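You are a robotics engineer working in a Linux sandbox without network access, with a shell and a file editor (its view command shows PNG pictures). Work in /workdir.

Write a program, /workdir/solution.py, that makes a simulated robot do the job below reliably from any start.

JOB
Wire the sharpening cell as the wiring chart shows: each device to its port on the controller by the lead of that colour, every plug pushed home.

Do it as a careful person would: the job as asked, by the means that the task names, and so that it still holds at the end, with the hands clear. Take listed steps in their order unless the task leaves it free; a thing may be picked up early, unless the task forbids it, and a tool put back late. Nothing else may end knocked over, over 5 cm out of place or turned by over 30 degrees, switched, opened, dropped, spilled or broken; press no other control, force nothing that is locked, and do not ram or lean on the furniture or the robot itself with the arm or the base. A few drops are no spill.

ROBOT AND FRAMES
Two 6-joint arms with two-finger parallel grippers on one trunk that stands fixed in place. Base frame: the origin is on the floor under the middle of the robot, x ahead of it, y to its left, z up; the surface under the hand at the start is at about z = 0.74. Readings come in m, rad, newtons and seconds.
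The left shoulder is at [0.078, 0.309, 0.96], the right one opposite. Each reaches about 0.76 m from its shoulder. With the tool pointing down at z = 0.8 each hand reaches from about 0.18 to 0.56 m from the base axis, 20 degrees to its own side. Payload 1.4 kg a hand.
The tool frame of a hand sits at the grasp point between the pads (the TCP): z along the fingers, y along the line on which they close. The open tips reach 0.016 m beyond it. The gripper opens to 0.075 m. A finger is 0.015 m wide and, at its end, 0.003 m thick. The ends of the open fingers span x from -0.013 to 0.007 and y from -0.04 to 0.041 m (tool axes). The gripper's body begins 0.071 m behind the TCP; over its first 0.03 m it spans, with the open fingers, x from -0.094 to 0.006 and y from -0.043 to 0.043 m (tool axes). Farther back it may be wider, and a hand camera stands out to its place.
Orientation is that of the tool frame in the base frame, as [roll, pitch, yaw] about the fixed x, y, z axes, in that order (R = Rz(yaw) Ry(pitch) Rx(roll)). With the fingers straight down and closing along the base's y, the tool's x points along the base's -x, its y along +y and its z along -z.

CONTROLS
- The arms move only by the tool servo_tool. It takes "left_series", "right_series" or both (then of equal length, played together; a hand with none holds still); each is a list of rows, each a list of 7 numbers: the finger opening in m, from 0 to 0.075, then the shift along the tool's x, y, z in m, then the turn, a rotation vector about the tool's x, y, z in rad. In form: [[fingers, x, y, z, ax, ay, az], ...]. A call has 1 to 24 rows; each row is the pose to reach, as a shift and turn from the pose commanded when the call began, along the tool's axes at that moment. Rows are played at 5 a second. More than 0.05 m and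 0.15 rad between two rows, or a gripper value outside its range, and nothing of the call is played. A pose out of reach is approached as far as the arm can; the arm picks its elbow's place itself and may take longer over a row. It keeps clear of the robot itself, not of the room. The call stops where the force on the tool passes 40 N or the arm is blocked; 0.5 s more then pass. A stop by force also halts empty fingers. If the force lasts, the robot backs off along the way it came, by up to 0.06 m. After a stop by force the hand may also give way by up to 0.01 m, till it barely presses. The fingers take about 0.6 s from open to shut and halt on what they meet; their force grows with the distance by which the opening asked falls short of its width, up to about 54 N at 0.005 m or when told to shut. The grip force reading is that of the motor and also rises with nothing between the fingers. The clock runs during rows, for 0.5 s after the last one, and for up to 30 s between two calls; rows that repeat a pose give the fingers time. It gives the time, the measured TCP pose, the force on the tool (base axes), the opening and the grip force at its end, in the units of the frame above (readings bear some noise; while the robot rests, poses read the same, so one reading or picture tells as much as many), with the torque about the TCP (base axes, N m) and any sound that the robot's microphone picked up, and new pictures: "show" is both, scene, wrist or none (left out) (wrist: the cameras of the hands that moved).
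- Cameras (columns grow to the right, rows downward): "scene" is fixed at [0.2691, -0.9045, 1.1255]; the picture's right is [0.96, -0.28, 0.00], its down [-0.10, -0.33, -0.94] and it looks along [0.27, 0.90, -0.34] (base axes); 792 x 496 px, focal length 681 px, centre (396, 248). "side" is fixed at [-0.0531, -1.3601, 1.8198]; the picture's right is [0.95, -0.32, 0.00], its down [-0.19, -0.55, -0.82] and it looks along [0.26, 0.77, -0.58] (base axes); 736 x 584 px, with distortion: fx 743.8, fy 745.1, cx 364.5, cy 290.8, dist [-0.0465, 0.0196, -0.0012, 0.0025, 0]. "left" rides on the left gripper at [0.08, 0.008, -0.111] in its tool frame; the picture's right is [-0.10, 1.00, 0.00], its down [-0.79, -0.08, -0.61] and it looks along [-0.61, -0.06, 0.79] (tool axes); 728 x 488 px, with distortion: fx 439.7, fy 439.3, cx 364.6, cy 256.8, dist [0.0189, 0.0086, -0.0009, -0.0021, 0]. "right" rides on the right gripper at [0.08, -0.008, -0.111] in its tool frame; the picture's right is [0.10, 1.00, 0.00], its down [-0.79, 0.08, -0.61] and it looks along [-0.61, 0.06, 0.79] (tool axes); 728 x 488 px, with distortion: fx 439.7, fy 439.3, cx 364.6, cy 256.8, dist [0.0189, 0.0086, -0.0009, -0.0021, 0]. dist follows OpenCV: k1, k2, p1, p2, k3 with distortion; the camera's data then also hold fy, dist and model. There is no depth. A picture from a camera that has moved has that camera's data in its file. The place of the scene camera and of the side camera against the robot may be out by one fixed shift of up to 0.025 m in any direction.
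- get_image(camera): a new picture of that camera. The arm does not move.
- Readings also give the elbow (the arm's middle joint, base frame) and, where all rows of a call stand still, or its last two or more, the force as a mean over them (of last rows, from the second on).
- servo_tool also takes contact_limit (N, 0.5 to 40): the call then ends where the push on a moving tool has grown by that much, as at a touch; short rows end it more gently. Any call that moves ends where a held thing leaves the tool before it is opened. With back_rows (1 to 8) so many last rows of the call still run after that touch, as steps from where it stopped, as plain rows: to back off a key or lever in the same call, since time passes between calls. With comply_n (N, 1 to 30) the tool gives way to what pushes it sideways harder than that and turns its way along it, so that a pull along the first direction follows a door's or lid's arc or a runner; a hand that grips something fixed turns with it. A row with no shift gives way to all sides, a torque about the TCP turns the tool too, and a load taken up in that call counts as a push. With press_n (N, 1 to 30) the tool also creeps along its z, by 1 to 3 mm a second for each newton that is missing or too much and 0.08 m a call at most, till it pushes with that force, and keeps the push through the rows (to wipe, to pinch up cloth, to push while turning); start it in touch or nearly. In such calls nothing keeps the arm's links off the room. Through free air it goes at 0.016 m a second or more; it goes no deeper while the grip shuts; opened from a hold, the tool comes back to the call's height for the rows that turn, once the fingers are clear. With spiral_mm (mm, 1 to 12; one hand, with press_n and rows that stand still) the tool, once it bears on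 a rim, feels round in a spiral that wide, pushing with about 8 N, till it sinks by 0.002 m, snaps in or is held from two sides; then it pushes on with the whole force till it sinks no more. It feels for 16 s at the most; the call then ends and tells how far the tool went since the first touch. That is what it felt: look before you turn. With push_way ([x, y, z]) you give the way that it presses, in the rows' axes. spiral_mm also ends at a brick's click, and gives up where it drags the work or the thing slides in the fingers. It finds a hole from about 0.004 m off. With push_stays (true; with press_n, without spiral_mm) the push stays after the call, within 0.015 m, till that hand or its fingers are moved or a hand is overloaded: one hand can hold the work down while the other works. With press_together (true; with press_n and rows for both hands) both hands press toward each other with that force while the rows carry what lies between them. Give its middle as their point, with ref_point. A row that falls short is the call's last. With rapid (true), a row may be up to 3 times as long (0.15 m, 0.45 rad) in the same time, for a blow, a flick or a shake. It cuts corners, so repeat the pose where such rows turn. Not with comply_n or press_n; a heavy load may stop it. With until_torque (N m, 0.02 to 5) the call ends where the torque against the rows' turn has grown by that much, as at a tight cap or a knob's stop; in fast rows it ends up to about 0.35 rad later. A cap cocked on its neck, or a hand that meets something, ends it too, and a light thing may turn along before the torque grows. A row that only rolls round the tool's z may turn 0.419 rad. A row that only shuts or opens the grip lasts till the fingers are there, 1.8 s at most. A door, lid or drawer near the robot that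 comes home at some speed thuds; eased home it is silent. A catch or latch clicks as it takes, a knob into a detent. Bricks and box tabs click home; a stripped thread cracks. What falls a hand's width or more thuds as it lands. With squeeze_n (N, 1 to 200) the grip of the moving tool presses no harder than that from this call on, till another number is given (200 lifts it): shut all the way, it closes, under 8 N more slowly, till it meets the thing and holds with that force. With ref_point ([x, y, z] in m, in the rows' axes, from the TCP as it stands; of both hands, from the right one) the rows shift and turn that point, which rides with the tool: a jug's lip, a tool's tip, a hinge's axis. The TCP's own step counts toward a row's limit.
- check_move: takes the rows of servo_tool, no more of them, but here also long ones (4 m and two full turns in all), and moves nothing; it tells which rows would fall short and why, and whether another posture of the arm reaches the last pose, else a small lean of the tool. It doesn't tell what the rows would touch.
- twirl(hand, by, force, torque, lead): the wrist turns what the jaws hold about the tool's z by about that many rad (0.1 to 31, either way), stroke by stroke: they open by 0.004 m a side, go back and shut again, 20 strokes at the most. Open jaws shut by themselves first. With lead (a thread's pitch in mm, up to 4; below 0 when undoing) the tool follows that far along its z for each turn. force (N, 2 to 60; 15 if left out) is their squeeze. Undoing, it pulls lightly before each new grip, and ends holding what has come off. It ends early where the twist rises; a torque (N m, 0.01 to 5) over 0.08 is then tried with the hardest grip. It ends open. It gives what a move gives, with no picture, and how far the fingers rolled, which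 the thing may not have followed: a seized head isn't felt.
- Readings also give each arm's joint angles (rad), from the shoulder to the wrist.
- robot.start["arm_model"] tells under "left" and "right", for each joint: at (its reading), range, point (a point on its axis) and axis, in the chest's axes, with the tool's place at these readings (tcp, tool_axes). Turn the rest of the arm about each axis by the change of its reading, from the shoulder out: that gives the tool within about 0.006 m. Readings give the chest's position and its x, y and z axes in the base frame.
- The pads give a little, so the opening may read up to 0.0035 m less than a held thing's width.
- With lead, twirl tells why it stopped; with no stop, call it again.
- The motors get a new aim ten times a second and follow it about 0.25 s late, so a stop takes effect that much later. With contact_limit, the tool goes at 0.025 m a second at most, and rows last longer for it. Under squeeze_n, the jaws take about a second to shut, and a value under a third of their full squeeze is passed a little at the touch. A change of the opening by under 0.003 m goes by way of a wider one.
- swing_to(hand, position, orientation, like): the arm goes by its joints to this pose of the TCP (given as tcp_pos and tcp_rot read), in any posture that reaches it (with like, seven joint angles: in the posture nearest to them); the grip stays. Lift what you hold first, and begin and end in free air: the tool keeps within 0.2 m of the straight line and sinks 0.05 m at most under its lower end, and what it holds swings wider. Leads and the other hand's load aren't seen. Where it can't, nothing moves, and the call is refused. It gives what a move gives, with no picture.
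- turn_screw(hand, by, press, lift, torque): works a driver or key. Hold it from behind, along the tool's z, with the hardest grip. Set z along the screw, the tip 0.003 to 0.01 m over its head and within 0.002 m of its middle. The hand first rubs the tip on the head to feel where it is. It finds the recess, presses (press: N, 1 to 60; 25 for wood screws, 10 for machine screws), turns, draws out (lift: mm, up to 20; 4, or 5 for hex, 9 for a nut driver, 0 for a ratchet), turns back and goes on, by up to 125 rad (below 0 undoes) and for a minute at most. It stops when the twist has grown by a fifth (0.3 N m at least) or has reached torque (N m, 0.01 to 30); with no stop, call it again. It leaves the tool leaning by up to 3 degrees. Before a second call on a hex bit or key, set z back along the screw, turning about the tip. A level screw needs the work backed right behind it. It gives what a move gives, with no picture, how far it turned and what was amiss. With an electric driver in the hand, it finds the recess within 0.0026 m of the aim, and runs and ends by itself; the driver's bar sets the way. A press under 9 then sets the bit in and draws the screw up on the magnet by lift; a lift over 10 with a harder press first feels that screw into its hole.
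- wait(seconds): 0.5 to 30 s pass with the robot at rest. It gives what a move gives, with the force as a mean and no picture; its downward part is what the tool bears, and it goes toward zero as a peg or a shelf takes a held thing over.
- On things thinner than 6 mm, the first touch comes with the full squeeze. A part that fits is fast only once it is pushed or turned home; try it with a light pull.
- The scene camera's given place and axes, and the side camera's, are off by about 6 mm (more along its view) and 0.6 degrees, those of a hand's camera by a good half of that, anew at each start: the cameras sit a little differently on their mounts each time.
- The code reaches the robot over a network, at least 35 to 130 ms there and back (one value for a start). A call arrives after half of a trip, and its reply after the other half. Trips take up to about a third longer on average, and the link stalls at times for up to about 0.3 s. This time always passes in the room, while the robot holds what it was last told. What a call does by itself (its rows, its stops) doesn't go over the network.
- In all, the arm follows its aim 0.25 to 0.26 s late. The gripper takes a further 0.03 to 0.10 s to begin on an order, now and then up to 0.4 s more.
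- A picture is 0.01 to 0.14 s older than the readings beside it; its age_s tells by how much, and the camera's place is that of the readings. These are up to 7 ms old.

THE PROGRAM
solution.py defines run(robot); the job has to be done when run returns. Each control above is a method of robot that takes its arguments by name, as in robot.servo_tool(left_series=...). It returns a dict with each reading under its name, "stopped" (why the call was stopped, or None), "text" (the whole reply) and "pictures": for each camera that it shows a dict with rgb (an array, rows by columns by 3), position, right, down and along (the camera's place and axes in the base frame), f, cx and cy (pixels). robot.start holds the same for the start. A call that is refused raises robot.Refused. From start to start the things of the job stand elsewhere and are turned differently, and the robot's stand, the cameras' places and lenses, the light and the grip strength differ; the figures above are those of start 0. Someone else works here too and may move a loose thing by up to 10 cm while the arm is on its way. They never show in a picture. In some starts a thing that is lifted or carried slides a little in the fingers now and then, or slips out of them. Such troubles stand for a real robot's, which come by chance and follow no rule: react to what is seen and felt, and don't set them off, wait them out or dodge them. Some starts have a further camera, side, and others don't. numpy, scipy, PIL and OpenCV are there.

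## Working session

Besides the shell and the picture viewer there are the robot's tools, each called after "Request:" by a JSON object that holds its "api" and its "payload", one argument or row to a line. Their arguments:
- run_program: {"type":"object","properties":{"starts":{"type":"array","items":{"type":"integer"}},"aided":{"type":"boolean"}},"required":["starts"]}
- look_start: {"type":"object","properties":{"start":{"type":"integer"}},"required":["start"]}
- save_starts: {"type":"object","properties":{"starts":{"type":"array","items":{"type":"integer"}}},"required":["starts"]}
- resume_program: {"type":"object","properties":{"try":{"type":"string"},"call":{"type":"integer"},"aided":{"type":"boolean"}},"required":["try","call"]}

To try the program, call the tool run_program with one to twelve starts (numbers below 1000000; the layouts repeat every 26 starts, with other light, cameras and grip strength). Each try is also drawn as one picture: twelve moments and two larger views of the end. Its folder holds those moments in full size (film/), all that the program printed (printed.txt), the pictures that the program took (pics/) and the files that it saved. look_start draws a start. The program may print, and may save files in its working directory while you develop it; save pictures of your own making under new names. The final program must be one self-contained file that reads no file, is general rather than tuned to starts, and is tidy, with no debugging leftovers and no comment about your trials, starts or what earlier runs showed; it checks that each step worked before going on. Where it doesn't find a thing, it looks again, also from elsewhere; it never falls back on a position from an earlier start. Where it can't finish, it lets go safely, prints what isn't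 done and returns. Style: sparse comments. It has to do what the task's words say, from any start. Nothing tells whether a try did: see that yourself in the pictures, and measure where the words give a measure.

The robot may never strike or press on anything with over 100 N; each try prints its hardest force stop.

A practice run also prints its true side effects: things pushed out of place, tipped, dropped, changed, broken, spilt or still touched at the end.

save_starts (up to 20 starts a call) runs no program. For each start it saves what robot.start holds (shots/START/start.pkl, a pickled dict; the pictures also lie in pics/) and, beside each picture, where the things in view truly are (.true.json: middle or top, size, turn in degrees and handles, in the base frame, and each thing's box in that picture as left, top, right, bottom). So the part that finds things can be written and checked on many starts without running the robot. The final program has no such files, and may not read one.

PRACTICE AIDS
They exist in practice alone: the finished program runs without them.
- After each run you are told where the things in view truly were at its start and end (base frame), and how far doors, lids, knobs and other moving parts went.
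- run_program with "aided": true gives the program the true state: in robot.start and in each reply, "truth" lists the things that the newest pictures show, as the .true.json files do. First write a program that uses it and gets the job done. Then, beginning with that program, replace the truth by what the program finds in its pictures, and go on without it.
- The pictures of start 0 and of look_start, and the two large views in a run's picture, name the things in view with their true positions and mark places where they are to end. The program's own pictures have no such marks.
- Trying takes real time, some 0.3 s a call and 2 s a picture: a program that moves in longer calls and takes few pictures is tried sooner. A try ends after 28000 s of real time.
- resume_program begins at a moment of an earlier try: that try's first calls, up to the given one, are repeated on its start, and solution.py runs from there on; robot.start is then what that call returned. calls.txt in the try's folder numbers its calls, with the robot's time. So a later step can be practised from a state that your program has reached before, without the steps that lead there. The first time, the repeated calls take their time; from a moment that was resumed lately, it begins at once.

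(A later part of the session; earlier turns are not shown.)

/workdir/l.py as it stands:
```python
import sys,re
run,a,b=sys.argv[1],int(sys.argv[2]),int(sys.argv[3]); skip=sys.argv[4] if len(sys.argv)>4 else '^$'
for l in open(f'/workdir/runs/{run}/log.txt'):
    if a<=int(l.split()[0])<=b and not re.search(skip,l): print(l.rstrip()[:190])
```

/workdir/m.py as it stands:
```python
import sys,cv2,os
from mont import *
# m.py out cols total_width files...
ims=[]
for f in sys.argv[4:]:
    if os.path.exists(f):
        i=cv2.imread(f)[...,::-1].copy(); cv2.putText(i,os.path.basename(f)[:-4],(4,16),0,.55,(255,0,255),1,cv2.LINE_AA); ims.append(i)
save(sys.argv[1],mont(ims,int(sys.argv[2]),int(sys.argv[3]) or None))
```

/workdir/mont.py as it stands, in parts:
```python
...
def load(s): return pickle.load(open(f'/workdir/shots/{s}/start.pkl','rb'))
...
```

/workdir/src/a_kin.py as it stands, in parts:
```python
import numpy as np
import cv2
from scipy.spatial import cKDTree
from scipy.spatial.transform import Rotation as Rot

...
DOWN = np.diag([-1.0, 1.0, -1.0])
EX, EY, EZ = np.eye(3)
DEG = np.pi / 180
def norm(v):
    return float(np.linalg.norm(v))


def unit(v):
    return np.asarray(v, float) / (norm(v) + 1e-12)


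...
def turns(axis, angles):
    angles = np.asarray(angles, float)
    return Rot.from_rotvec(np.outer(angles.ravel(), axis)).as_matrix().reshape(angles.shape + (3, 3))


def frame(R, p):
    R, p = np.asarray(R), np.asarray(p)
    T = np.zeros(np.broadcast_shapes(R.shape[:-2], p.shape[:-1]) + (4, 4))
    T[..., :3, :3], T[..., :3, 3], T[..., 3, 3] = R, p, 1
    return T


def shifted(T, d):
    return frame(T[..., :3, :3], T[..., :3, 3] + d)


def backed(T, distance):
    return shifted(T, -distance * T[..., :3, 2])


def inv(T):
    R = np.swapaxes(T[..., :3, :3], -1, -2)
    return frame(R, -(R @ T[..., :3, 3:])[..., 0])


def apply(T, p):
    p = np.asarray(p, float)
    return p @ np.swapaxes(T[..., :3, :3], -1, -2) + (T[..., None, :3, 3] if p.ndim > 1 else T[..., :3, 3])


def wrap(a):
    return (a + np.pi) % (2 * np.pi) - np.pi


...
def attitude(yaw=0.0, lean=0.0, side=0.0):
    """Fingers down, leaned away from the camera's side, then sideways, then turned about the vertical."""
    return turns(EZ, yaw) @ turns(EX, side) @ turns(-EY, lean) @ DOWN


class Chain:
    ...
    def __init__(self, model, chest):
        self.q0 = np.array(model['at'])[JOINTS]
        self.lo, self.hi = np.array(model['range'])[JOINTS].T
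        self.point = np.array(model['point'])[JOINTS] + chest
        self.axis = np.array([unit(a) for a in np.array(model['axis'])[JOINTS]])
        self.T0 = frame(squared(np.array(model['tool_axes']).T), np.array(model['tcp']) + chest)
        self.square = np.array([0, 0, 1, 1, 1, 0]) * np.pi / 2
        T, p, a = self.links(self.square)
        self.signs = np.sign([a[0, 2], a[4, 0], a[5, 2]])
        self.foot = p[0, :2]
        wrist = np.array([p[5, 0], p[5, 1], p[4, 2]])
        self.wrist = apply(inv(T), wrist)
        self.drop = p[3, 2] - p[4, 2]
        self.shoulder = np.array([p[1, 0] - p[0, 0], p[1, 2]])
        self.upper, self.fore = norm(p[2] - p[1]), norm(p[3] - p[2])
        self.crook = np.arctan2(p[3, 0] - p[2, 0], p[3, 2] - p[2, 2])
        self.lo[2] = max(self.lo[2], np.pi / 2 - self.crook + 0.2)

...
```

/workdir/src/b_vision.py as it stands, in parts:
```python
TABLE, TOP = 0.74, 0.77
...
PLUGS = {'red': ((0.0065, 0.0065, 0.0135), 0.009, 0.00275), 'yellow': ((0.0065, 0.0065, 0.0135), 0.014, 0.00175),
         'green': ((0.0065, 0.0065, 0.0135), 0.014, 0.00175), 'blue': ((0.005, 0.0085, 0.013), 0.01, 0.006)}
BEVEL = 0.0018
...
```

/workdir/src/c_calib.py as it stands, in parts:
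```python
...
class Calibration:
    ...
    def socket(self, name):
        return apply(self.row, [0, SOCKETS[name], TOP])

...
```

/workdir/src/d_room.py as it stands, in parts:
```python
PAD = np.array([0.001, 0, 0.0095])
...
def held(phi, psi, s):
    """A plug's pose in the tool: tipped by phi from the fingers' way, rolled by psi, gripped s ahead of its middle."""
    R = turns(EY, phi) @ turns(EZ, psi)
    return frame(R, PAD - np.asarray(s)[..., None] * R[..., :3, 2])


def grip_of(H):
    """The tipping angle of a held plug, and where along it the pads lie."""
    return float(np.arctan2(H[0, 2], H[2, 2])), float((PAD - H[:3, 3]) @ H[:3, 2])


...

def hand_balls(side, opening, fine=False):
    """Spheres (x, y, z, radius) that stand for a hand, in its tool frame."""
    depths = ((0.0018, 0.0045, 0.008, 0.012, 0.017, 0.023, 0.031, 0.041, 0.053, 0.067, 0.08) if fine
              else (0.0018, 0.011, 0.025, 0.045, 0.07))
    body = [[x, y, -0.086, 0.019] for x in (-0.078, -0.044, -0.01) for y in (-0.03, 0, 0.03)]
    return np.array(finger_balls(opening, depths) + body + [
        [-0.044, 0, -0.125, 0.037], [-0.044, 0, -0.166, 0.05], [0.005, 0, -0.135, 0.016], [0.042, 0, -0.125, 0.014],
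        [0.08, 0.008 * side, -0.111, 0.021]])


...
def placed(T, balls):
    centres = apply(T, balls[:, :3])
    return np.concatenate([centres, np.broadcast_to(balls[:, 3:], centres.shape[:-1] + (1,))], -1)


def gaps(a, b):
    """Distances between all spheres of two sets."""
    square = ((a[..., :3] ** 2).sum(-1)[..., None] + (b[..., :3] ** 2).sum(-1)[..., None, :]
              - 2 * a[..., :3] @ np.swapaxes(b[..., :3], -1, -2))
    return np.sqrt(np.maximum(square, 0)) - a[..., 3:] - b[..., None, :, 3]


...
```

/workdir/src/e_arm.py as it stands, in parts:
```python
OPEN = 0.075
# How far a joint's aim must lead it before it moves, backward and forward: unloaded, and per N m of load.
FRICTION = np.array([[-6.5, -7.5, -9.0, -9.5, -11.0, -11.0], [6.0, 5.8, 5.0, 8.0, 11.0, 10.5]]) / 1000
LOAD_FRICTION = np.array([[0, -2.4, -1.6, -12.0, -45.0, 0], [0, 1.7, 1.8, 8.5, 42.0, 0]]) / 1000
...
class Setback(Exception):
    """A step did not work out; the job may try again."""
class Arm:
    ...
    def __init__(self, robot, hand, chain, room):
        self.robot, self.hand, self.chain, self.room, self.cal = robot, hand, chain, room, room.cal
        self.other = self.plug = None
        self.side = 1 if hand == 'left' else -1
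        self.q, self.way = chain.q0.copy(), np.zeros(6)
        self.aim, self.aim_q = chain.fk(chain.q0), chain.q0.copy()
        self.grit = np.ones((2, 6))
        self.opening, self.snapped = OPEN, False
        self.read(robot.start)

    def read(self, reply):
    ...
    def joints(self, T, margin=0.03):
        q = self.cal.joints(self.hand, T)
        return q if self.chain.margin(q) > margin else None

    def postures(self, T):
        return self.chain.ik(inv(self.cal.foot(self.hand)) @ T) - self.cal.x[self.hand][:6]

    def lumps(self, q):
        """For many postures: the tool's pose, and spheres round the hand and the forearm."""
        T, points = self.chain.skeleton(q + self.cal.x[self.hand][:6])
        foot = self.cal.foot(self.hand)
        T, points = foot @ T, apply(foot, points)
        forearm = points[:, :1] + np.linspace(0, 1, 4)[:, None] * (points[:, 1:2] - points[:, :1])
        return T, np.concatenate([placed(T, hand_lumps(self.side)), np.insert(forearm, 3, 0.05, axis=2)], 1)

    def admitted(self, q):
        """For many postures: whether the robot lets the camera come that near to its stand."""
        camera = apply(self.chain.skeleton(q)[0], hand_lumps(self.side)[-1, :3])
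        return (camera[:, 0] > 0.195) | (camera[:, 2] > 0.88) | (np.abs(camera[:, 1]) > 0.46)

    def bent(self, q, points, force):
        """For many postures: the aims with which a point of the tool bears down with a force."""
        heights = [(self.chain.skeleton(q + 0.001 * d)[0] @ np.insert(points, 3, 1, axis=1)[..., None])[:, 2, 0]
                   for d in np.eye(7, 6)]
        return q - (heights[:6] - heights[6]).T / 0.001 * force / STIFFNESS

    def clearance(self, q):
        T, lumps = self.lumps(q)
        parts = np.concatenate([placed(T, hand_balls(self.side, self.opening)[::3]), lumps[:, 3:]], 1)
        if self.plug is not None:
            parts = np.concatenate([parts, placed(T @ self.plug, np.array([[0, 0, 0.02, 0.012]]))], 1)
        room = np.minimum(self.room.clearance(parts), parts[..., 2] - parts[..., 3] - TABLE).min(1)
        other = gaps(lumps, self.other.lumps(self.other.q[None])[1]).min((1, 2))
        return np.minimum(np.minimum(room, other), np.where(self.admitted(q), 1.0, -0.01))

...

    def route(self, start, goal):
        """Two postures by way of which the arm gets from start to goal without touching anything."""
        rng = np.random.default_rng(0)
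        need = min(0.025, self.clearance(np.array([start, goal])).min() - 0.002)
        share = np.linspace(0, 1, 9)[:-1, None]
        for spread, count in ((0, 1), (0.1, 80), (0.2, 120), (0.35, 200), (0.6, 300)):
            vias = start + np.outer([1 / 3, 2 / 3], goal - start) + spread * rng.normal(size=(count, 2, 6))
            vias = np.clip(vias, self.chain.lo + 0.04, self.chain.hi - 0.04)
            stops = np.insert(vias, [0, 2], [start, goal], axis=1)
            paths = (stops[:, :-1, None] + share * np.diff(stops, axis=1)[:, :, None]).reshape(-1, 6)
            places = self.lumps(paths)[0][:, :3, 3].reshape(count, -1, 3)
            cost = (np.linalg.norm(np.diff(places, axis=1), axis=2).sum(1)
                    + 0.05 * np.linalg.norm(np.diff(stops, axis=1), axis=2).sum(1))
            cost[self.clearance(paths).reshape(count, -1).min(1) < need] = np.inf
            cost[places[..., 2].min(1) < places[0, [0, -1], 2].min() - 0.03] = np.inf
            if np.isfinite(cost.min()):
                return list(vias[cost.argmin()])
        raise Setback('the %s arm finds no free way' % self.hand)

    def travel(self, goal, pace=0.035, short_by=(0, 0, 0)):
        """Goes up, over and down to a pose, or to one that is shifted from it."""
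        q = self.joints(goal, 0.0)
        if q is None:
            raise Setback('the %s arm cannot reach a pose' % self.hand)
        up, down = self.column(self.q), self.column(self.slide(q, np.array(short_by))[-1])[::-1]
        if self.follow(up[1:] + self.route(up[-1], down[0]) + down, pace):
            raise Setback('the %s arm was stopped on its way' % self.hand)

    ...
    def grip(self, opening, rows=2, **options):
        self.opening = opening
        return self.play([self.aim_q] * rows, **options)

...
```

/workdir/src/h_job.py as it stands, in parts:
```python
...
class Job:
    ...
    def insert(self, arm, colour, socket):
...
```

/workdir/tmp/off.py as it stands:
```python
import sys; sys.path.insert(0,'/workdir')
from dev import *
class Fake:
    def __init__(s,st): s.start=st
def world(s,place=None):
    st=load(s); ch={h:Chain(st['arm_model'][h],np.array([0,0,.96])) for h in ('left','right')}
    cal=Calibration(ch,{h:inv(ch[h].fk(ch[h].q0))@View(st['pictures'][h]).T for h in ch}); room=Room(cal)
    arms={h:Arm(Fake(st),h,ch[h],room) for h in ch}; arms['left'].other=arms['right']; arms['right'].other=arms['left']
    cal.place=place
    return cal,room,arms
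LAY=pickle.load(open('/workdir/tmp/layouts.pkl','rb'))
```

```bash
cd /workdir && ls runs/021_start1 | head -80 | tr '\n' ' '; ls runs/021_start1/film; python3 m.py tmp/m.png 2 1500 runs/021_start1/d0030_find.jpg runs/021_start2/d0031_find.jpg runs/021_start1/d0410_find.jpg runs/021_start3/d0179_find.jpg
```

```text
calls.txt d0030_find.jpg d0033_find.jpg d0036_hover.jpg d0039_low.jpg d0047_hand.jpg d0050_hand.jpg d0057_take.jpg d0061_take.jpg d0073_hand.jpg d0076_hand.jpg d0078_hand.jpg d0078_socket.jpg d0090_hand.jpg d0090_socket.jpg d0098_hand.jpg d0098_socket.jpg d0107_hand.jpg d0107_socket.jpg d0119_hand.jpg d0119_socket.jpg d0130_find.jpg d0133_find.jpg d0138_hover.jpg d0144_find.jpg d0148_hover.jpg d0155_low.jpg d0167_find.jpg d0170_find.jpg d0173_find.jpg d0177_hover.jpg d0184_low.jpg d0190_hand.jpg d0192_hand.jpg d0197_take.jpg d0202_take.jpg d0214_hand.jpg d0217_hand.jpg d0219_hand.jpg d0219_socket.jpg d0230_hand.jpg d0230_socket.jpg d0238_hand.jpg d0238_socket.jpg d0251_hand.jpg d0251_socket.jpg d0263_hand.jpg d0263_socket.jpg d0275_find.jpg d0278_find.jpg d0282_hover.jpg d0294_find.jpg d0297_find.jpg d0301_hover.jpg d0307_low.jpg d0317_hand.jpg d0319_hand.jpg d0325_take.jpg d0333_take.jpg d0346_hand.jpg d0349_hand.jpg d0351_hand.jpg d0351_socket.jpg d0363_hand.jpg d0363_socket.jpg d0371_hand.jpg d0371_socket.jpg d0384_hand.jpg d0384_socket.jpg d0398_hand.jpg d0398_socket.jpg d0410_find.jpg d0412_hover.jpg d0416_low.jpg d0427_hand.jpg d0439_find.jpg d0441_hover.jpg d0447_low.jpg d0456_hand.jpg d0468_find.jpg 00_0s.png
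01_35s.png
02_88s.png
03_125s.png
04_177s.png
05_283s.png
06_394s.png
07_604s.png
08_713s.png
09_838s.png
10_1034s.png
11_1203s.png
```

View /workdir/tmp/a.png

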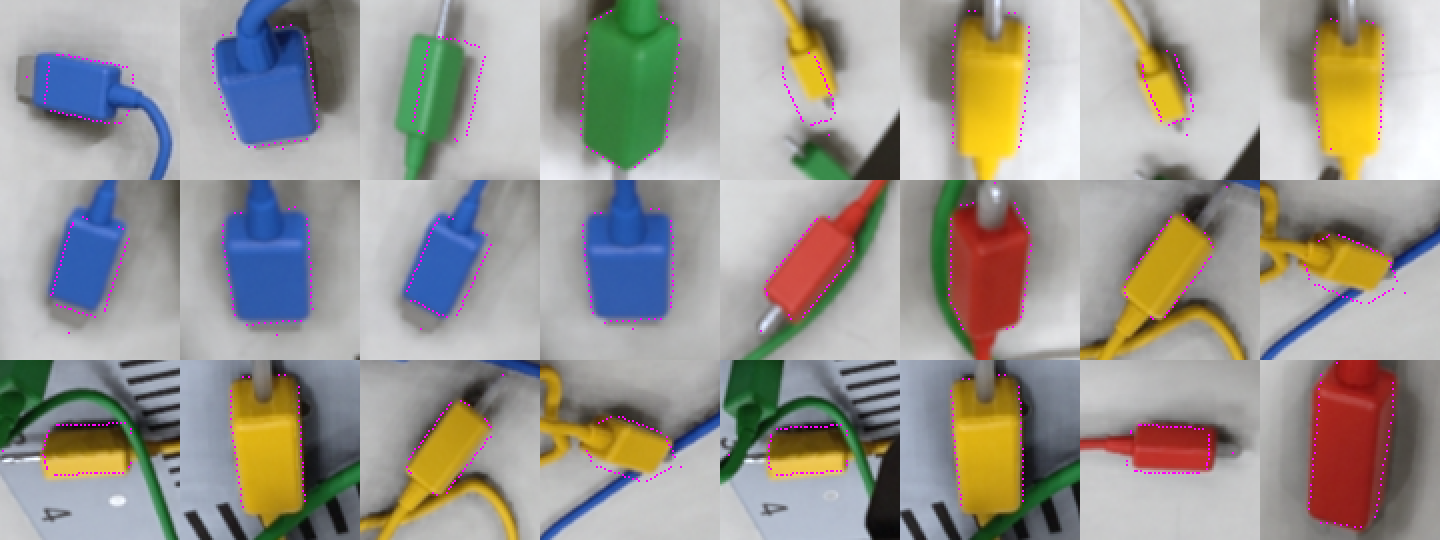

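View /workdir/tmp/m.png

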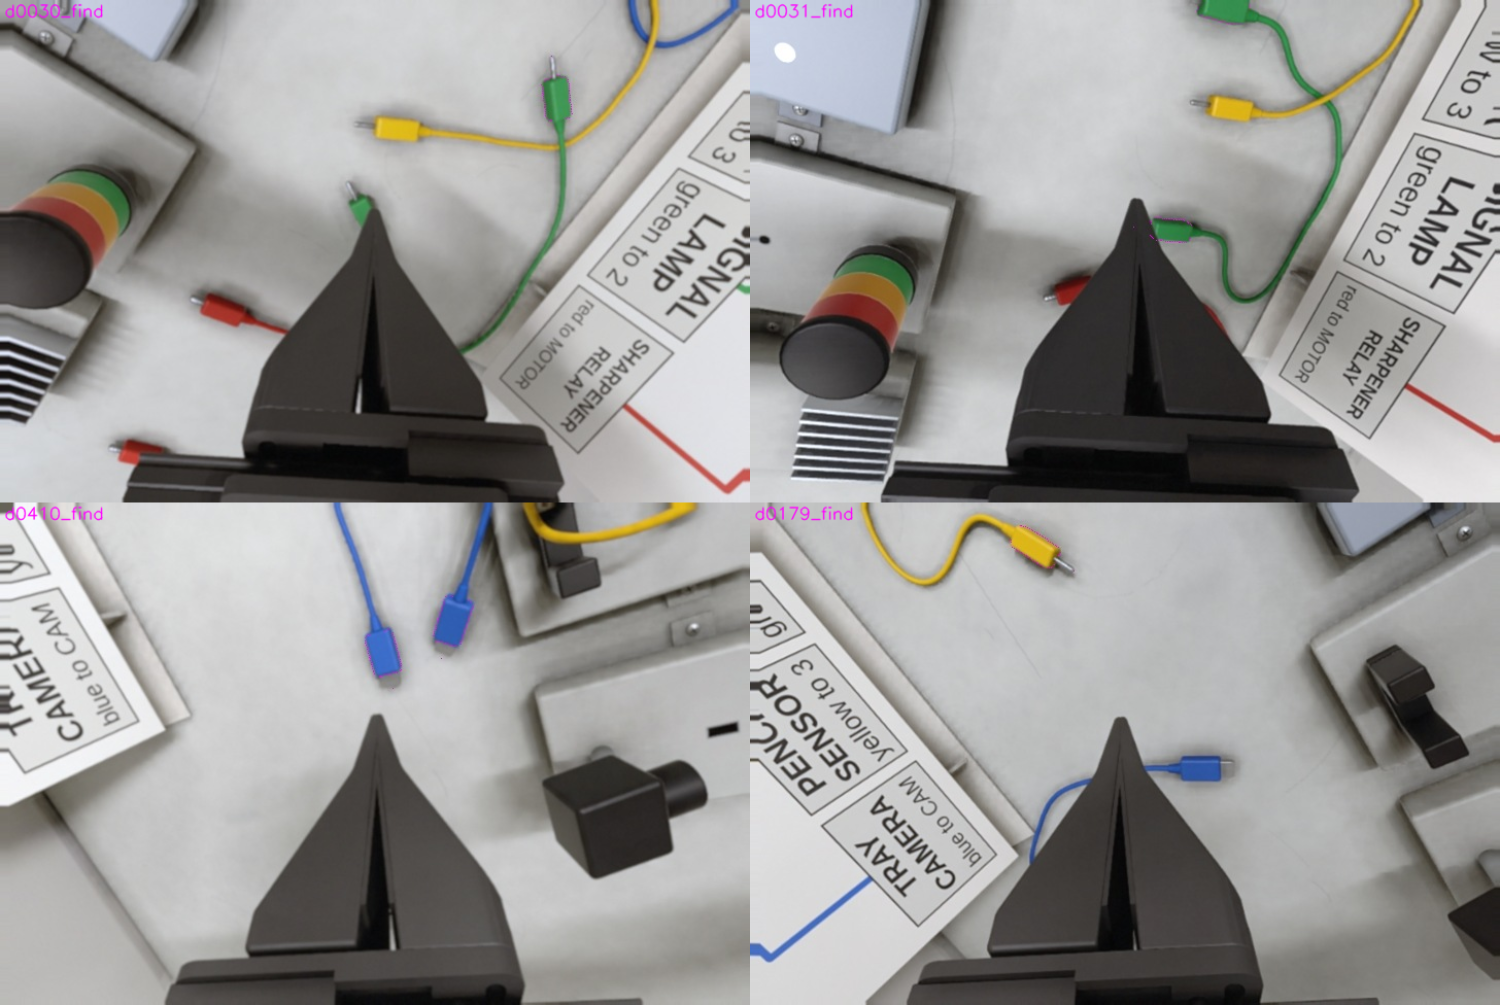

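```bash
cd /workdir && ls -la --time-style=full-iso runs/021_start1/pics | awk '{print $7,$9}' | sed -n '10,20p'; head -5 runs/021_start1/calls.txt; tail -3 runs/021_start1/calls.txt; cat runs/021_start1/printed.txt; ls shots/0/pics
```

```text
00:00:00.000000000 000_side.json
00:00:00.000000000 000_side.png
00:00:00.000000000 005_right.json
00:00:00.000000000 005_right.png
00:00:00.000000000 008_right.json
00:00:00.000000000 008_right.png
00:00:00.000000000 010_right.json
00:00:00.000000000 010_right.png
00:00:00.000000000 013_right.json
00:00:00.000000000 013_right.png
00:00:00.000000000 015_right.json
1 2.9 s servo_tool
2 5.5 s servo_tool
3 8.6 s servo_tool
4 8.7 s get_image
5 11.1 s servo_tool
839 1197.2 s servo_tool
840 1201.3 s servo_tool
841 1202.5 s servo_tool
plugged: ['3', 'MOTOR', 'lamp', 'relay', 'sensor']
000_left.json
000_left.png
000_left.true.json
000_right.json
000_right.png
000_right.true.json
000_scene.json
000_scene.png
000_scene.true.json
000_side.json
000_side.png
000_side.true.json
```

```bash
cd /workdir && python3 l.py 021_start3 25 178 | cut -c1-170; python3 -c "
import pickle;L=pickle.load(open('tmp/layouts.pkl','rb'));print(type(L),len(L));print(L[0] if isinstance(L,list) else list(L.items())[0])"; cat tmp/p1.py
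```

```text
  28 survey (0.392 0.018) [4, 4] 12
  30 find green 0 ['(0.580 0.001 0.747)'] TRUE [0.589, 0.003, 0.746] t90 y-77.0 z[0.74, 0.753] [0.62, -0.133, 0.746] t90 y-79.0 z[0.74, 0.753]
  33 find green 1 ['(0.580 0.001 0.747)', '(0.608 -0.132 0.747)'] TRUE [0.589, 0.003, 0.746] t90 y-77.0 z[0.74, 0.753] [0.62, -0.133, 0.746] t90 y-79.0 z[0.74, 0.753]
  33 plan green lamp 0.14 (0.580 0.001 0.747) (-0.976 -0.217 -0.002) right True
  36 hover (-0.2 4.2 -0.3)
  39 low (-2.4 -1.0 -0.6) 1.00 TRUE (-13.3 0.8 -0.3) tilt 90 yaw -77.0
  44 touch (0.5 0.4 -2.7)
  45 shut right [phi 115.0 psi 0 s 10.9 off -0.8 y -0.0] 0.0119 None
  47 in hand: slid? 0.29 [phi 115.6 psi 0 s 10.8 off -0.2 y -0.1]
  47 in hand right [phi 115.0 psi 0 s 10.9 off -0.8 y -0.0] -> [phi 116.5 psi 0 s 8.3 off -1.8 y -0.4] 0.41 0.0119
  47 meet right 3.38 (0.496 -0.148 0.925) (-0.599 -0.798 -0.067) [phi 35.0 psi -90 s -7.5 off 0.0 y 0.0]
  50 in hand right [phi 116.5 psi 0 s 8.3 off -1.8 y -0.4] -> [phi 116.5 psi -0 s 8.4 off -2.0 y -0.5] 0.45 0.0118
  57 take (-4.7 3.5 -4.1) 1.54 0.54 0
  65 take (0.400 -0.550 -0.383) 0.79 0.52 0
  71 shut left [phi 35.0 psi -90 s -7.6 off -0.0 y -0.0] 0.0121 None
  76 in hand left [phi 35.0 psi -90 s -7.6 off -0.0 y -0.0] -> [phi 35.2 psi -90 s -6.9 off -0.4 y -0.3] 0.67 0.0121
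  76 insert green lamp left 0.26
  79 in hand left [phi 35.2 psi -90 s -6.9 off -0.4 y -0.3] -> [phi 35.2 psi -90 s -6.8 off -0.3 y -0.3] 0.67 0.0121
  81 in hand left [phi 35.2 psi -90 s -6.8 off -0.3 y -0.3] -> [phi 35.2 psi -90 s -6.7 off -0.3 y -0.2] 0.67 0.0121
  81 sight (-1.2 1.0 8.6) sunk -7.37 0.14 TRUE (-13.6 -0.3 1.0) tilt 1 yaw -40.0
  83 over (0.1 -0.1 4.6)
  84   down (-0.8 1.4 0.7) (-0.1 2.1 1.4)
  85   down (0.3 -0.3 1.1) (0.0 0.8 1.1)
  86   down (-0.380 -0.083 -0.896) (-2.1 2.1 0.9)
  87   down (-0.3 0.1 -1.7) (-0.2 1.0 2.3)
  88   down (-0.1 0.1 -2.2) (-0.9 0.6 2.3)
  89   down (-0.5 -0.1 -2.2) (-1.5 1.8 1.9)
  90   down (-0.2 0.0 -3.1) (-2.7 3.4 4.4)
  91   down (-0.1 0.4 -4.4) (-2.2 1.9 5.3)
  92   down (0.0 0.4 -4.4) (-2.2 3.4 4.4)
  93   down (0.1 0.4 -4.4) (-1.6 3.5 5.2)
  94   down (0.0 0.4 -4.5) (-3.6 5.1 4.3)
  95 press 4 -8.77 (-1.0 0.7 7.0)
  96 in hand left [phi 35.2 psi -90 s -6.7 off -0.3 y -0.2] -> [phi 35.2 psi -90 s -6.7 off -0.4 y -0.1] 0.69 0.0121
  96 hole not seen
  96 sight (-1.4 1.4 -8.8) sunk 9.91 0.004386 TRUE (-14.0 0.7 -0.3) tilt 2 yaw -40.0
  97 press 4 -9.07 (-1.1 1.1 7.4)
  98 press 8 -14.03 (-0.6 0.3 9.0)
  99    ! servo_tool None {'heard': 'snap'}
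  99 press 11 -16.64 (-0.7 1.5 14.7)
 105 DONE green lamp
 109 find green 0 ['(0.609 -0.130 0.746)'] TRUE [0.405, -0.18, 0.782] t1 y-40.0 z[0.756, 0.807] [0.627, -0.128, 0.747] t90 y160.0 z[0.74, 0.753]
 109 plan green 2 2.24 (0.609 -0.130 0.746) (0.966 -0.260 -0.004) right True
 112 hover (12.8 4.0 -0.3)
 119 low (-6.4 -1.9 -1.0) 0.73 TRUE (-9.7 0.0 -1.8) tilt 90 yaw 143.0
 126 touch (1.3 0.8 2.5)
 127 shut right [phi -69.7 psi 180 s 12.6 off -6.5 y -0.0] 0.0121 None
 129 in hand: slid? 0.67 [phi -69.4 psi 180 s 14.5 off -10.3 y -1.1]
 129 in hand right [phi -69.7 psi 180 s 12.6 off -6.5 y -0.0] -> [phi -69.8 psi 179 s 14.1 off -10.7 y -1.0] 0.67 0.0121
 129 meet right 0.53 (0.498 -0.065 0.927) (0.981 0.161 -0.104) [phi 25.0 psi 90 s -5.5 off 0.0 y 0.0]
 131 in hand right [phi -69.8 psi 179 s 14.1 off -10.7 y -1.0] -> [phi -69.7 psi 179 s 14.2 off -10.8 y -0.9] 0.72 0.012
 137 take (-0.6 -4.0 1.0) 5.63 0.84 0.01053
 140 take (-0.7 0.2 1.3) 1.57 0.73 0.01053
 143 shut left [phi 24.9 psi 90 s -5.4 off -0.1 y -0.0] 0.0119 None
 148 in hand left [phi 24.9 psi 90 s -5.4 off -0.1 y -0.0] -> [phi 24.9 psi 90 s -5.4 off 0.3 y 0.1] 0.55 0.0119
 148 insert green 2 left 0.08032
 151 in hand left [phi 24.9 psi 90 s -5.4 off 0.3 y 0.1] -> [phi 24.9 psi 90 s -5.4 off 0.3 y 0.2] 0.57 0.0119
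 153 in hand left [phi 24.9 psi 90 s -5.4 off 0.3 y 0.2] -> [phi 24.9 psi 90 s -5.4 off 0.3 y 0.2] 0.57 0.0119
 153 sight (-2.4 -0.0 8.0) sunk -5.92 0.97 TRUE (-14.5 1.0 1.5) tilt 3 yaw -110.0
 158 over (0.1 -1.3 5.1)
 159   down (-0.1 -0.4 4.2) (-0.6 0.2 1.2)
 160   down (-1.3 0.6 1.6) (-0.2 -1.2 1.4)
 161   down (-2.6 0.3 -1.0) (-0.6 1.7 2.4)
 162   down (-1.9 1.0 -1.6) (-1.1 -0.9 3.0)
 163   down (-2.1 0.7 -2.7) (-2.0 1.1 4.4)
 164   down (-2.0 0.8 -3.2) (-2.3 0.9 5.8)
 165   down (-1.8 0.8 -5.5) (-1.7 0.0 4.0)
 166 press 4 -6.53 (-0.4 1.4 7.0)
 167 in hand left [phi 24.9 psi 90 s -5.4 off 0.3 y 0.2] -> [phi 24.9 psi 90 s -5.3 off 0.3 y 0.2] 0.55 0.0119
 167 sight (-1.7 1.3 -6.4) sunk 8.12 -0.49 TRUE (-14.4 -0.3 1.1) tilt 4 yaw -110.0
 168 press 4 -6.89 (-0.5 0.6 8.1)
 169 press 8 -8.22 (-0.9 0.9 10.7)
 170 press 11 -9.97 (-0.6 0.8 14.4)
 171    ! servo_tool None {'heard': 'snap'}
 171 press 14 -14.10 (-0.4 -0.1 16.6)
 177 DONE green 2
<class 'dict'> 26
(0, (array([ 0.30451027, -0.08005515]), [('blue', (0.493, 0.282, 0.745), -73.0), ('blue', (0.534, 0.148, 0.745), -73.0), ('yellow', (0.448, 0.116, 0.746), -87.0), ('yellow', (0.455, -0.023, 0.746), -87.0), ('green', (0.448, -0.066, 0.746), -86.0), ('green', (0.457, -0.206, 0.746), -86.0), ('red', (0.544, -0.294, 0.746), -112.0), ('red', (0.492, -0.424, 0.746), -112.0)]))
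from off import *
cal,room,arms=world(0)
for x in (.30,.31,.33,.35):
    cal.place=np.array([x,-.08])
    for colour,(port,dev_) in WIRING.items():
        for s in (port,dev_):
            out=[]
            for h,a in arms.items():
                for psi in (90,0):
                    c,H,P=insertion(a,s,colour,rear_grips(colour,range(5,46,5),(psi,)))
                    T=P@inv(H)
                    out.append('%s%d: '%(h[0],psi)+('  --          ' if not np.isfinite(c) else '%4.1f f%2d y%4d'%(c,round(grip_of(H)[0]/DEG),round(np.arctan2(-T[0,1],T[1,1])/DEG))))
            if x<.305 or colour=='blue': print(x,'%-7s'%s,' | '.join(out))
```

```bash
cd /workdir
python3 - <<'E'
import re
def sub(f,a,b,n=1):
    s=open(f).read(); assert s.count(a)>=1,(f,a); open(f,'w').write(s.replace(a,b) if n==0 else s.replace(a,b,n))
sub('src/a_kin.py','import numpy as np\nimport cv2\nfrom scipy.spatial import cKDTree\n','from collections import namedtuple\nfrom functools import lru_cache\nfrom itertools import combinations, permutations\n\nimport cv2\nimport numpy as np\n')
sub('src/a_kin.py','np.pi / 2 - self.crook + 0.2)','np.pi / 2 - self.crook + 0.33)')
sub('src/d_room.py','def hand_balls(','@lru_cache(256)\ndef hand_balls(')
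sub('src/e_arm.py','self.other = self.plug = None','self.other = self.plug = self.anchor = None')
sub('src/e_arm.py','OPEN = 0.075\n','OPEN = 0.075\nTAIL, LEASH = np.array([0, 0, -0.05]), 0.26\n')
s=open('src/e_arm.py').read()
a=s.index('    def route('); b=s.index('    def travel(')
s=s[:a]+'''    def span(self, T):
        """For many poses of the tool: how far the held plug's cable has to reach to its other, seated end."""
        if self.plug is None or self.anchor is None:
            return np.zeros(T.shape[:-2])
        return np.linalg.norm(apply(T @ self.plug, TAIL) - self.anchor, axis=-1)

    def route(self, start, goal):
        """Two postures by way of which the arm gets from start to goal without touching anything."""
        rng = np.random.default_rng(0)
        ends = np.array([start, goal])
        need = min(0.025, self.clearance(ends).min() - 0.002)
        leash = max(LEASH, self.span(self.lumps(ends)[0]).max() + 0.005)
        share = np.linspace(0, 1, 9)[:-1, None]
        options = []
        for spread, count in ((0, 1), (0.1, 80), (0.2, 120), (0.35, 200), (0.6, 300)):
            vias = start + np.outer([1 / 3, 2 / 3], goal - start) + spread * rng.normal(size=(count, 2, 6))
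            vias = np.clip(vias, self.chain.lo + 0.04, self.chain.hi - 0.04)
            stops = np.insert(vias, [0, 2], ends, axis=1)
            paths = (stops[:, :-1, None] + share * np.diff(stops, axis=1)[:, :, None]).reshape(-1, 6)
            poses = self.lumps(paths)[0].reshape(count, -1, 4, 4)
            places, pull = poses[..., :3, 3], np.maximum(self.span(poses).max(1) - leash, 0)
            cost = (np.linalg.norm(np.diff(places, axis=1), axis=2).sum(1) + 30 * pull
                    + 0.05 * np.linalg.norm(np.diff(stops, axis=1), axis=2).sum(1))
            cost[self.clearance(paths).reshape(count, -1).min(1) < need] = np.inf
            cost[places[..., 2].min(1) < places[0, [0, -1], 2].min() - 0.03] = np.inf
            best = cost.argmin()
            if np.isfinite(cost[best]):
                options.append((cost[best], list(vias[best])))
                if pull[best] < 0.003:
                    break
        if not options:
            raise Setback('the %s arm finds no free way' % self.hand)
        return cheapest(options)[1]

'''+s[b:]
open('src/e_arm.py','w').write(s)
sub('src/a_kin.py','def wrap(a):','def cheapest(options):\n    return min(options, key=lambda option: option[0])\n\n\ndef wrap(a):')
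E
grep -n "cKDTree\|wrap(" src/*.py | head
cat > src/f_plan.py <<'E'
FRONT, REAR = 0.002, 0.008
SPREAD, RELEASE = 0.012, 0.007


def grid(*axes):
    return [a.ravel() for a in np.meshgrid(*axes, indexing='ij')]


def short(value, want):
    return np.maximum(1 - value / want, 0) ** 2


def turn_between(A, B):
    return np.arccos(np.clip(((A[..., :3, :3] * B[..., :3, :3]).sum((-1, -2)) - 1) / 2, -1, 1))


def width_in(colour, H):
    """How wide a plug is between the pads."""
    return 2 * (np.abs(H[..., 1, :2]) @ (np.array(PLUGS[colour][0][:2]) - BEVEL) + BEVEL)


def pin_tip(colour):
    half, pin, _ = PLUGS[colour]
    return EZ * (half[2] + pin)


def effort(arm, q):
    """How near many postures come to the joints' limits and to the arm's full length."""
    margin = arm.chain.margin(q)
    return np.where(margin > 0.04, 3 * short(margin, 0.25) + 3 * short(q[:, 2] - arm.chain.lo[2], 0.6), np.inf)


def strain(arm, T, opening):
    """How awkward it is for an arm to work at each pose, by its joints' limits and the things around."""
    q = arm.postures(T)
    cost = effort(arm, q) + 3 * short(arm.chain.margin(arm.postures(shifted(T, 0.03 * EZ))), 0.1)
    ok = np.isfinite(cost) & arm.admitted(np.nan_to_num(q))
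    balls = hand_balls(arm.side, opening)
    want = np.clip(0.004 + 0.15 * (0.016 - balls[:, 2]), 0, 0.018)
    balls = placed(T[ok], balls)
    free = (np.minimum(arm.room.clearance(balls), balls[..., 2] - balls[..., 3] - TABLE) / want)[:, 12:].min(1)
    cost[ok] += np.where(free > 0.2, 6 * short(free, 1), np.inf)
    return np.where(ok, cost, np.inf), q


def seated(arm, socket, colour, yaw):
    return frame(turns(EZ, yaw) @ DOWN, arm.cal.socket(socket) + [0, 0, PLUGS[colour][0][2]])


def insertion(arm, socket, colour, grips):
    """For each grip: how awkward it is at best to put the plug in a socket, and the plug's pose when home."""
    k, yaw = grid(np.arange(len(grips)), np.array([-90, 90] if colour == 'blue' else range(0, 360, 10)) * DEG)
    P, H = seated(arm, socket, colour, yaw), grips[k]
    T = P @ inv(H)
    cost, q = strain(arm, T, 0.013 + RELEASE)
    phi = np.arctan2(H[:, 0, 2], H[:, 2, 2])
    cost[(np.abs(phi - 22 * DEG) > 28 * DEG) | (((PAD - H[:, :3, 3]) * H[:, :3, 2]).sum(1) > 0.003)] = np.inf
    ok = np.flatnonzero(np.isfinite(cost))
    for force, price in ((11, np.inf), (15, 4), (20, 1)) if len(ok) else ():
        aims = arm.bent(q[ok], apply(H[ok], pin_tip(colour)), force)
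        cost[ok[~arm.admitted(aims) | (arm.chain.margin(aims) < 0.01)]] += price
    cost += ((phi - 28 * DEG) / 0.35) ** 2 + 0.5 * np.nan_to_num(q[:, 4] - np.pi / 2) ** 2 + 0.3 * (1 + T[:, 0, 0])
    best = cost.reshape(len(grips), -1).argmin(1) + np.searchsorted(k, np.arange(len(grips)))
    return cost[best], P[best]


def rear_grips(colour):
    """The grips from which a plug can be pushed home, and what speaks against each."""
    phi, psi, depth = grid(np.arange(10, 41, 5) * DEG, np.arange(4) * np.pi / 2, (REAR, REAR - 0.002))
    return held(phi, psi, depth - PLUGS[colour][0][2]), 500 * (REAR - depth)


def front_grips(colour):
    """The grips that leave a plug's rear free for the other hand, and what speaks against each."""
    phi, psi = grid(np.array([105, 120, -165, -150, -135, -120, -105, -90]) * DEG, np.arange(4) * np.pi / 2)
    return held(phi, psi, PLUGS[colour][0][2] - FRONT), end_on(phi)


def end_on(phi):
    """The cost of holding a plug so that the hand's camera looks along it."""
    return 1.5 * np.cos(phi + 33 * DEG) ** 6


def crowding(giver, H, taker, grips, colour):
    """For each grip of the taker: how tight it is between the two hands while the plug changes hands."""
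    cost = []
    for G in grips:
        worst = np.inf
        for open_giver, open_taker, back_giver, back_taker in ((0, 0, 0, 0), (0, 0.5, 0, 0), (0, 1, 0, 0), (0, 1, 0, 0.01),
                                                               (0, 1, 0, 0.025), (1, 0, 0, 0), (1, 0, 0.012, 0)):
            a = hand_balls(giver.side, round(width_in(colour, H) + open_giver * SPREAD, 4), True)
            b = hand_balls(taker.side, round(width_in(colour, G) + open_taker * SPREAD, 4), True)
            want = 0.004 + 0.07 * (0.032 - a[:, 2, None] - b[:, 2])
            worst = min(worst, (gaps(placed(backed(np.eye(4), back_giver), a),
                                     placed(backed(H @ inv(G), back_taker), b)) / want).min())
        cost.append(8 * short(worst, 1) + 2 * (G[1, :3] @ H[1, :3]) ** 2 if worst > 0.1 else np.inf)
    return np.array(cost)


def meeting(giver, taker, grips, costs, homes, spot, anchor, shun):
    """Where two hands best meet to pass a plug: the cost, the plug's pose and the taker's grip.

    homes are the plug's later poses by each grip, spot is where the plug had best be, anchor is a point
    that its cable passes, and shun holds poses of the plug that did not work.
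    """
    rng = np.random.default_rng(len(shun))
    usable = np.flatnonzero(np.isfinite(costs) & (costs < costs.min() + 4))
    if not len(usable):
        return np.inf, None, None
    k = rng.choice(usable, 16000)
    P = frame(Rot.random(len(k), random_state=rng).as_matrix(),
              rng.uniform([0.33, -0.2, 0.89], [0.52, 0.2, 0.97], (len(k), 3)))
    for spread in (0.25, 0.12, 0.06, 0):
        poses = P @ inv(giver.plug), P @ inv(grips[k])
        qa, qb = giver.postures(poses[0]), taker.postures(poses[1])
        cost = costs[k] + effort(giver, qa) + 2 * effort(taker, qb)
        ok = np.flatnonzero(np.isfinite(cost))
        for arm, T in zip((giver, taker), poses):
            ok = ok[arm.chain.margin(arm.postures(backed(T[ok], 0.05))) > 0.05][:1500]
        if not len(ok):
            return np.inf, None, None
        P, k, cost, across = P[ok], k[ok], cost[ok], poses[1][ok, :3, 0]
        a, b = giver.lumps(qa[ok])[1], taker.lumps(qb[ok])[1]
        both, d = np.concatenate([a, b], 1), gaps(a, b)
        free = np.minimum(giver.room.clearance(both).min(1),
                          np.minimum(d[:, 6:].min((1, 2)), d[..., 6:].min((1, 2))) - 0.015)
        span = np.linalg.norm(anchor - apply(P, TAIL), axis=1)
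        bend = (anchor - apply(P, TAIL)) / span[:, None]
        cost += (8 * short(free, 0.05) + np.where(free < 0.015, np.inf, 0)
                 + 3 * short((both[..., 2] - both[..., 3]).min(1) - TOP, 0.13)
                 + ((P[:, :3, 3] - spot) ** 2).sum(1) / 0.15 ** 2
                 + np.maximum(span - 0.2, 0) ** 2 / (0.05 if giver.anchor is None else 0.03) ** 2
                 + 0.5 * (1 + (bend * P[:, :3, 2]).sum(1)) + 0.5 * (1 + ((bend - 0.5 * EZ) * across).sum(1))
                 + 0.15 * turn_between(P, giver.T @ giver.plug) ** 2)
        if homes is not None:
            cost += 0.15 * turn_between(P, homes[k]) ** 2
        for Q in shun:
            cost += 4 * short(turn_between(P, Q) + 5 * np.linalg.norm(P[:, :3, 3] - Q[:3, 3], axis=1), 1.2)
        best = np.argsort(cost)[:30]
        if spread:
            again = np.tile(best, 30)
            noise = rng.normal(size=(len(again), 6)) * spread * (np.arange(len(again)) >= len(best))[:, None]
            P = frame(Rot.from_rotvec(noise[:, :3]).as_matrix() @ P[again, :3, :3], P[again, :3, 3] + 0.1 * noise[:, 3:])
            k = k[again]
    return cost[best[0]], P[best[0]], grips[k[best[0]]]


def viewpoint(arm, targets, distance, shun=(), slant=0.0):
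    """A pose from which the hand camera sees some places clear of the fingers: its cost, the pose and the line of sight.

    slant is the wanted angle from the vertical; shun holds lines of sight to differ from.
    """
    yaw, lean, side = grid(np.arange(-90, 91, 15) * DEG, np.arange(-15, 46, 7.5) * DEG, np.arange(-2, 3) * 12 * DEG)
    mount, R = arm.cal.mount(arm.hand), attitude(yaw, lean, side)
    ray = R @ mount[:3, :3] @ unit([0, -0.3, 1])
    T = frame(R, np.mean(targets, axis=0) - distance * ray - R @ mount[:3, 3])
    T = shifted(T, -ray * (np.maximum(0.925 - T[:, 2, 3], 0) / np.maximum(-ray[:, 2], 0.3))[:, None])
    q = arm.postures(T)
    cost = 0.4 * effort(arm, q) + 2 * (np.arccos(-ray[:, 2]) - slant) ** 2 + 0.3 * side ** 2 + 0.1 * yaw ** 2
    for other in shun:
        cost += 5 * short(np.linalg.norm(ray - other, axis=1), 0.6)
    ok = np.isfinite(cost)
    if ok.any():
        cameras = T[ok] @ mount
        seen = apply(inv(cameras), targets)
        x, y = np.abs(seen[..., 0] / seen[..., 2]), seen[..., 1] / seen[..., 2]
        hidden = np.clip(np.max([x - 0.68, -0.47 - y, y + 0.2 - 1.2 * x, y - 0.2], axis=0) / 0.1, 0, 1)
        sight = targets + np.linspace(0.1, 0.6, 7)[:, None, None, None] * (cameras[:, None, :3, 3] - targets)
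        hidden = np.maximum(hidden, short(np.maximum(arm.room.clearance(np.insert(sight, 3, 0, axis=3)).min(0), 0), 0.015))
        cost[ok] += 5 * hidden.mean(1) + np.where(arm.clearance(q[ok], alone=True) > 0.02, 0, np.inf)
    best = cost.argmin()
    return cost[best], T[best], ray[best]
E
python3 - <<'E'
def sub(f,a,b,n=1):
    s=open(f).read(); assert s.count(a)>=1,(f,a); open(f,'w').write(s.replace(a,b,n))
sub('/workdir/src/e_arm.py','def clearance(self, q):','def clearance(self, q, alone=False):')
sub('/workdir/src/e_arm.py','other = gaps(lumps, self.other.lumps(self.other.q[None])[1]).min((1, 2))','other = 1.0 if alone else gaps(lumps, self.other.lumps(self.other.q[None])[1]).min((1, 2))')
sub('/workdir/src/e_arm.py','hand_balls(self.side, self.opening)[::3]','hand_balls(self.side, round(self.opening, 3))[::3]')
E
cat > tmp/p2.py <<'E'
from off import *
cal,room,arms=world(0); cal.place=np.array([.38,-.02]); print(arms['left'].chain.lo)
g,t=arms['right'],arms['left']
g.q=g.joints(frame(attitude(0,20*DEG),[.53,-.05,.8]))
for colour in ('green','blue'):
  half=PLUGS[colour][0]
  R,rc=rear_grips(colour); ic,homes=insertion(t,'2' if colour=='green' else 'CAM',colour,R)
  F,fc=front_grips(colour)
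  for phi in range(-165,181,15):
    t0=time.process_time()
    g.plug=held(phi*DEG,0.,half[2]-FRONT)
    cr=crowding(g,g.plug,t,R,colour)
    c,P,G=meeting(g,t,R,cr+rc+ic,homes,np.array([.46,0,.91]),np.array([.6,-.1,.75]),[])
    o='%s %4d front: crowd %.1f total %.1f %s'%(colour,phi,(cr+rc+ic).min(),c,'' if P is None else 'G %d'%round(grip_of(G)[0]/DEG))
    g.plug=held(phi*DEG,0.,.005-half[2])
    cr=crowding(g,g.plug,t,F,colour)
    c,P,G=meeting(g,t,F,cr+fc,None,np.array([.46,0,.91]),np.array([.6,-.1,.75]),[])
    print(o,'| rear: crowd %.1f total %.1f %s'%((cr+fc).min(),c,'' if P is None else 'G %d'%round(grip_of(G)[0]/DEG)),'%.1fs'%(time.process_time()-t0))
E
cd tmp && python3 p2.py
```

```text
src/a_kin.py:65:def wrap(a):
[-2.5831 -1.5359  0.5703 -1.5359  0.0349 -2.0595]
green -165 front: crowd 0.1 total 3.5 G 35 | rear: crowd inf total inf  0.4s
green -150 front: crowd 0.1 total 4.8 G 10 | rear: crowd inf total inf  0.4s
green -135 front: crowd 0.1 total 3.3 G 15 | rear: crowd inf total inf  0.4s
green -120 front: crowd 0.1 total 3.6 G 15 | rear: crowd inf total inf  0.4s
green -105 front: crowd 0.1 total 2.6 G 20 | rear: crowd inf total inf  0.4s
green  -90 front: crowd 0.1 total 3.0 G 15 | rear: crowd 4.5 total 6.1 G -135 0.6s
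green  -75 front: crowd 0.1 total 3.2 G 40 | rear: crowd 0.1 total 1.1 G -135 0.6s
green  -60 front: crowd 3.3 total 6.0 G 35 | rear: crowd 0.0 total 1.0 G -150 0.6s
green  -45 front: crowd inf total inf  | rear: crowd 0.0 total 1.0 G -150 0.4s
green  -30 front: crowd inf total inf  | rear: crowd 0.0 total 1.0 G -135 0.4s
green  -15 front: crowd inf total inf  | rear: crowd 0.0 total 1.1 G -135 0.4s
green    0 front: crowd inf total inf  | rear: crowd 0.0 total 1.5 G -135 0.4s
green   15 front: crowd inf total inf  | rear: crowd 0.0 total 1.4 G -90 0.4s
green   30 front: crowd inf total inf  | rear: crowd 0.0 total 1.5 G -90 0.4s
green   45 front: crowd inf total inf  | rear: crowd 0.0 total 1.5 G 105 0.4s
green   60 front: crowd inf total inf  | rear: crowd 0.0 total 1.4 G -135 0.4s
green   75 front: crowd inf total inf  | rear: crowd 0.0 total 1.1 G -150 0.4s
green   90 front: crowd 6.7 total 10.3 G 40 | rear: crowd 0.0 total 1.0 G -150 0.6s
green  105 front: crowd 2.0 total 3.5 G 40 | rear: crowd 0.0 total 0.6 G -150 0.5s
green  120 front: crowd 0.1 total 1.7 G 30 | rear: crowd 1.4 total 2.2 G -120 0.5s
green  135 front: crowd 0.1 total 1.9 G 40 | rear: crowd 4.6 total 5.8 G -120 0.5s
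green  150 front: crowd 0.1 total 2.2 G 40 | rear: crowd inf total inf  0.4s
green  165 front: crowd 0.1 total 2.9 G 20 | rear: crowd inf total inf  0.4s
green  180 front: crowd 0.1 total 3.5 G 35 | rear: crowd inf total inf  0.4s
blue -165 front: crowd 0.1 total 3.3 G 30 | rear: crowd inf total inf  0.4s
blue -150 front: crowd 0.1 total 3.9 G 40 | rear: crowd inf total inf  0.4s
blue -135 front: crowd 0.1 total 3.8 G 15 | rear: crowd inf total inf  0.4s
blue -120 front: crowd 0.1 total 3.3 G 20 | rear: crowd inf total inf  0.4s
blue -105 front: crowd 0.1 total 2.9 G 25 | rear: crowd inf total inf  0.4s
blue  -90 front: crowd 0.1 total 3.4 G 10 | rear: crowd 2.5 total 3.4 G -150 0.6s
blue  -75 front: crowd 0.1 total 2.7 G 15 | rear: crowd 0.0 total 1.0 G -135 0.5s
blue  -60 front: crowd 3.9 total 6.4 G 35 | rear: crowd 0.0 total 1.1 G -150 0.5s
blue  -45 front: crowd inf total inf  | rear: crowd 0.0 total 1.0 G -150 0.4s
blue  -30 front: crowd inf total inf  | rear: crowd 0.0 total 1.1 G -150 0.4s
blue  -15 front: crowd inf total inf  | rear: crowd 0.0 total 1.2 G -135 0.4s
blue    0 front: crowd inf total inf  | rear: crowd 0.0 total 1.1 G -135 0.4s
blue   15 front: crowd inf total inf  | rear: crowd 0.0 total 1.3 G -90 0.4s
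blue   30 front: crowd inf total inf  | rear: crowd 0.0 total 1.3 G -120 0.4s
blue   45 front: crowd inf total inf  | rear: crowd 0.0 total 1.3 G -120 0.4s
blue   60 front: crowd inf total inf  | rear: crowd 0.0 total 1.4 G -135 0.4s
blue   75 front: crowd inf total inf  | rear: crowd 0.0 total 1.1 G -150 0.3s
blue   90 front: crowd 3.6 total 5.7 G 25 | rear: crowd 0.0 total 0.9 G -150 0.5s
blue  105 front: crowd 1.5 total 3.4 G 25 | rear: crowd 0.0 total 0.6 G -150 0.6s
blue  120 front: crowd 0.1 total 2.1 G 25 | rear: crowd 1.1 total 1.9 G -120 0.5s
blue  135 front: crowd 0.1 total 2.0 G 20 | rear: crowd 6.0 total 6.9 G 105 0.5s
blue  150 front: crowd 0.1 total 2.0 G 30 | rear: crowd inf total inf  0.4s
blue  165 front: crowd 0.1 total 2.4 G 20 | rear: crowd inf total inf  0.4s
blue  180 front: crowd 0.1 total 3.3 G 25 | rear: crowd inf total inf  0.4s
```

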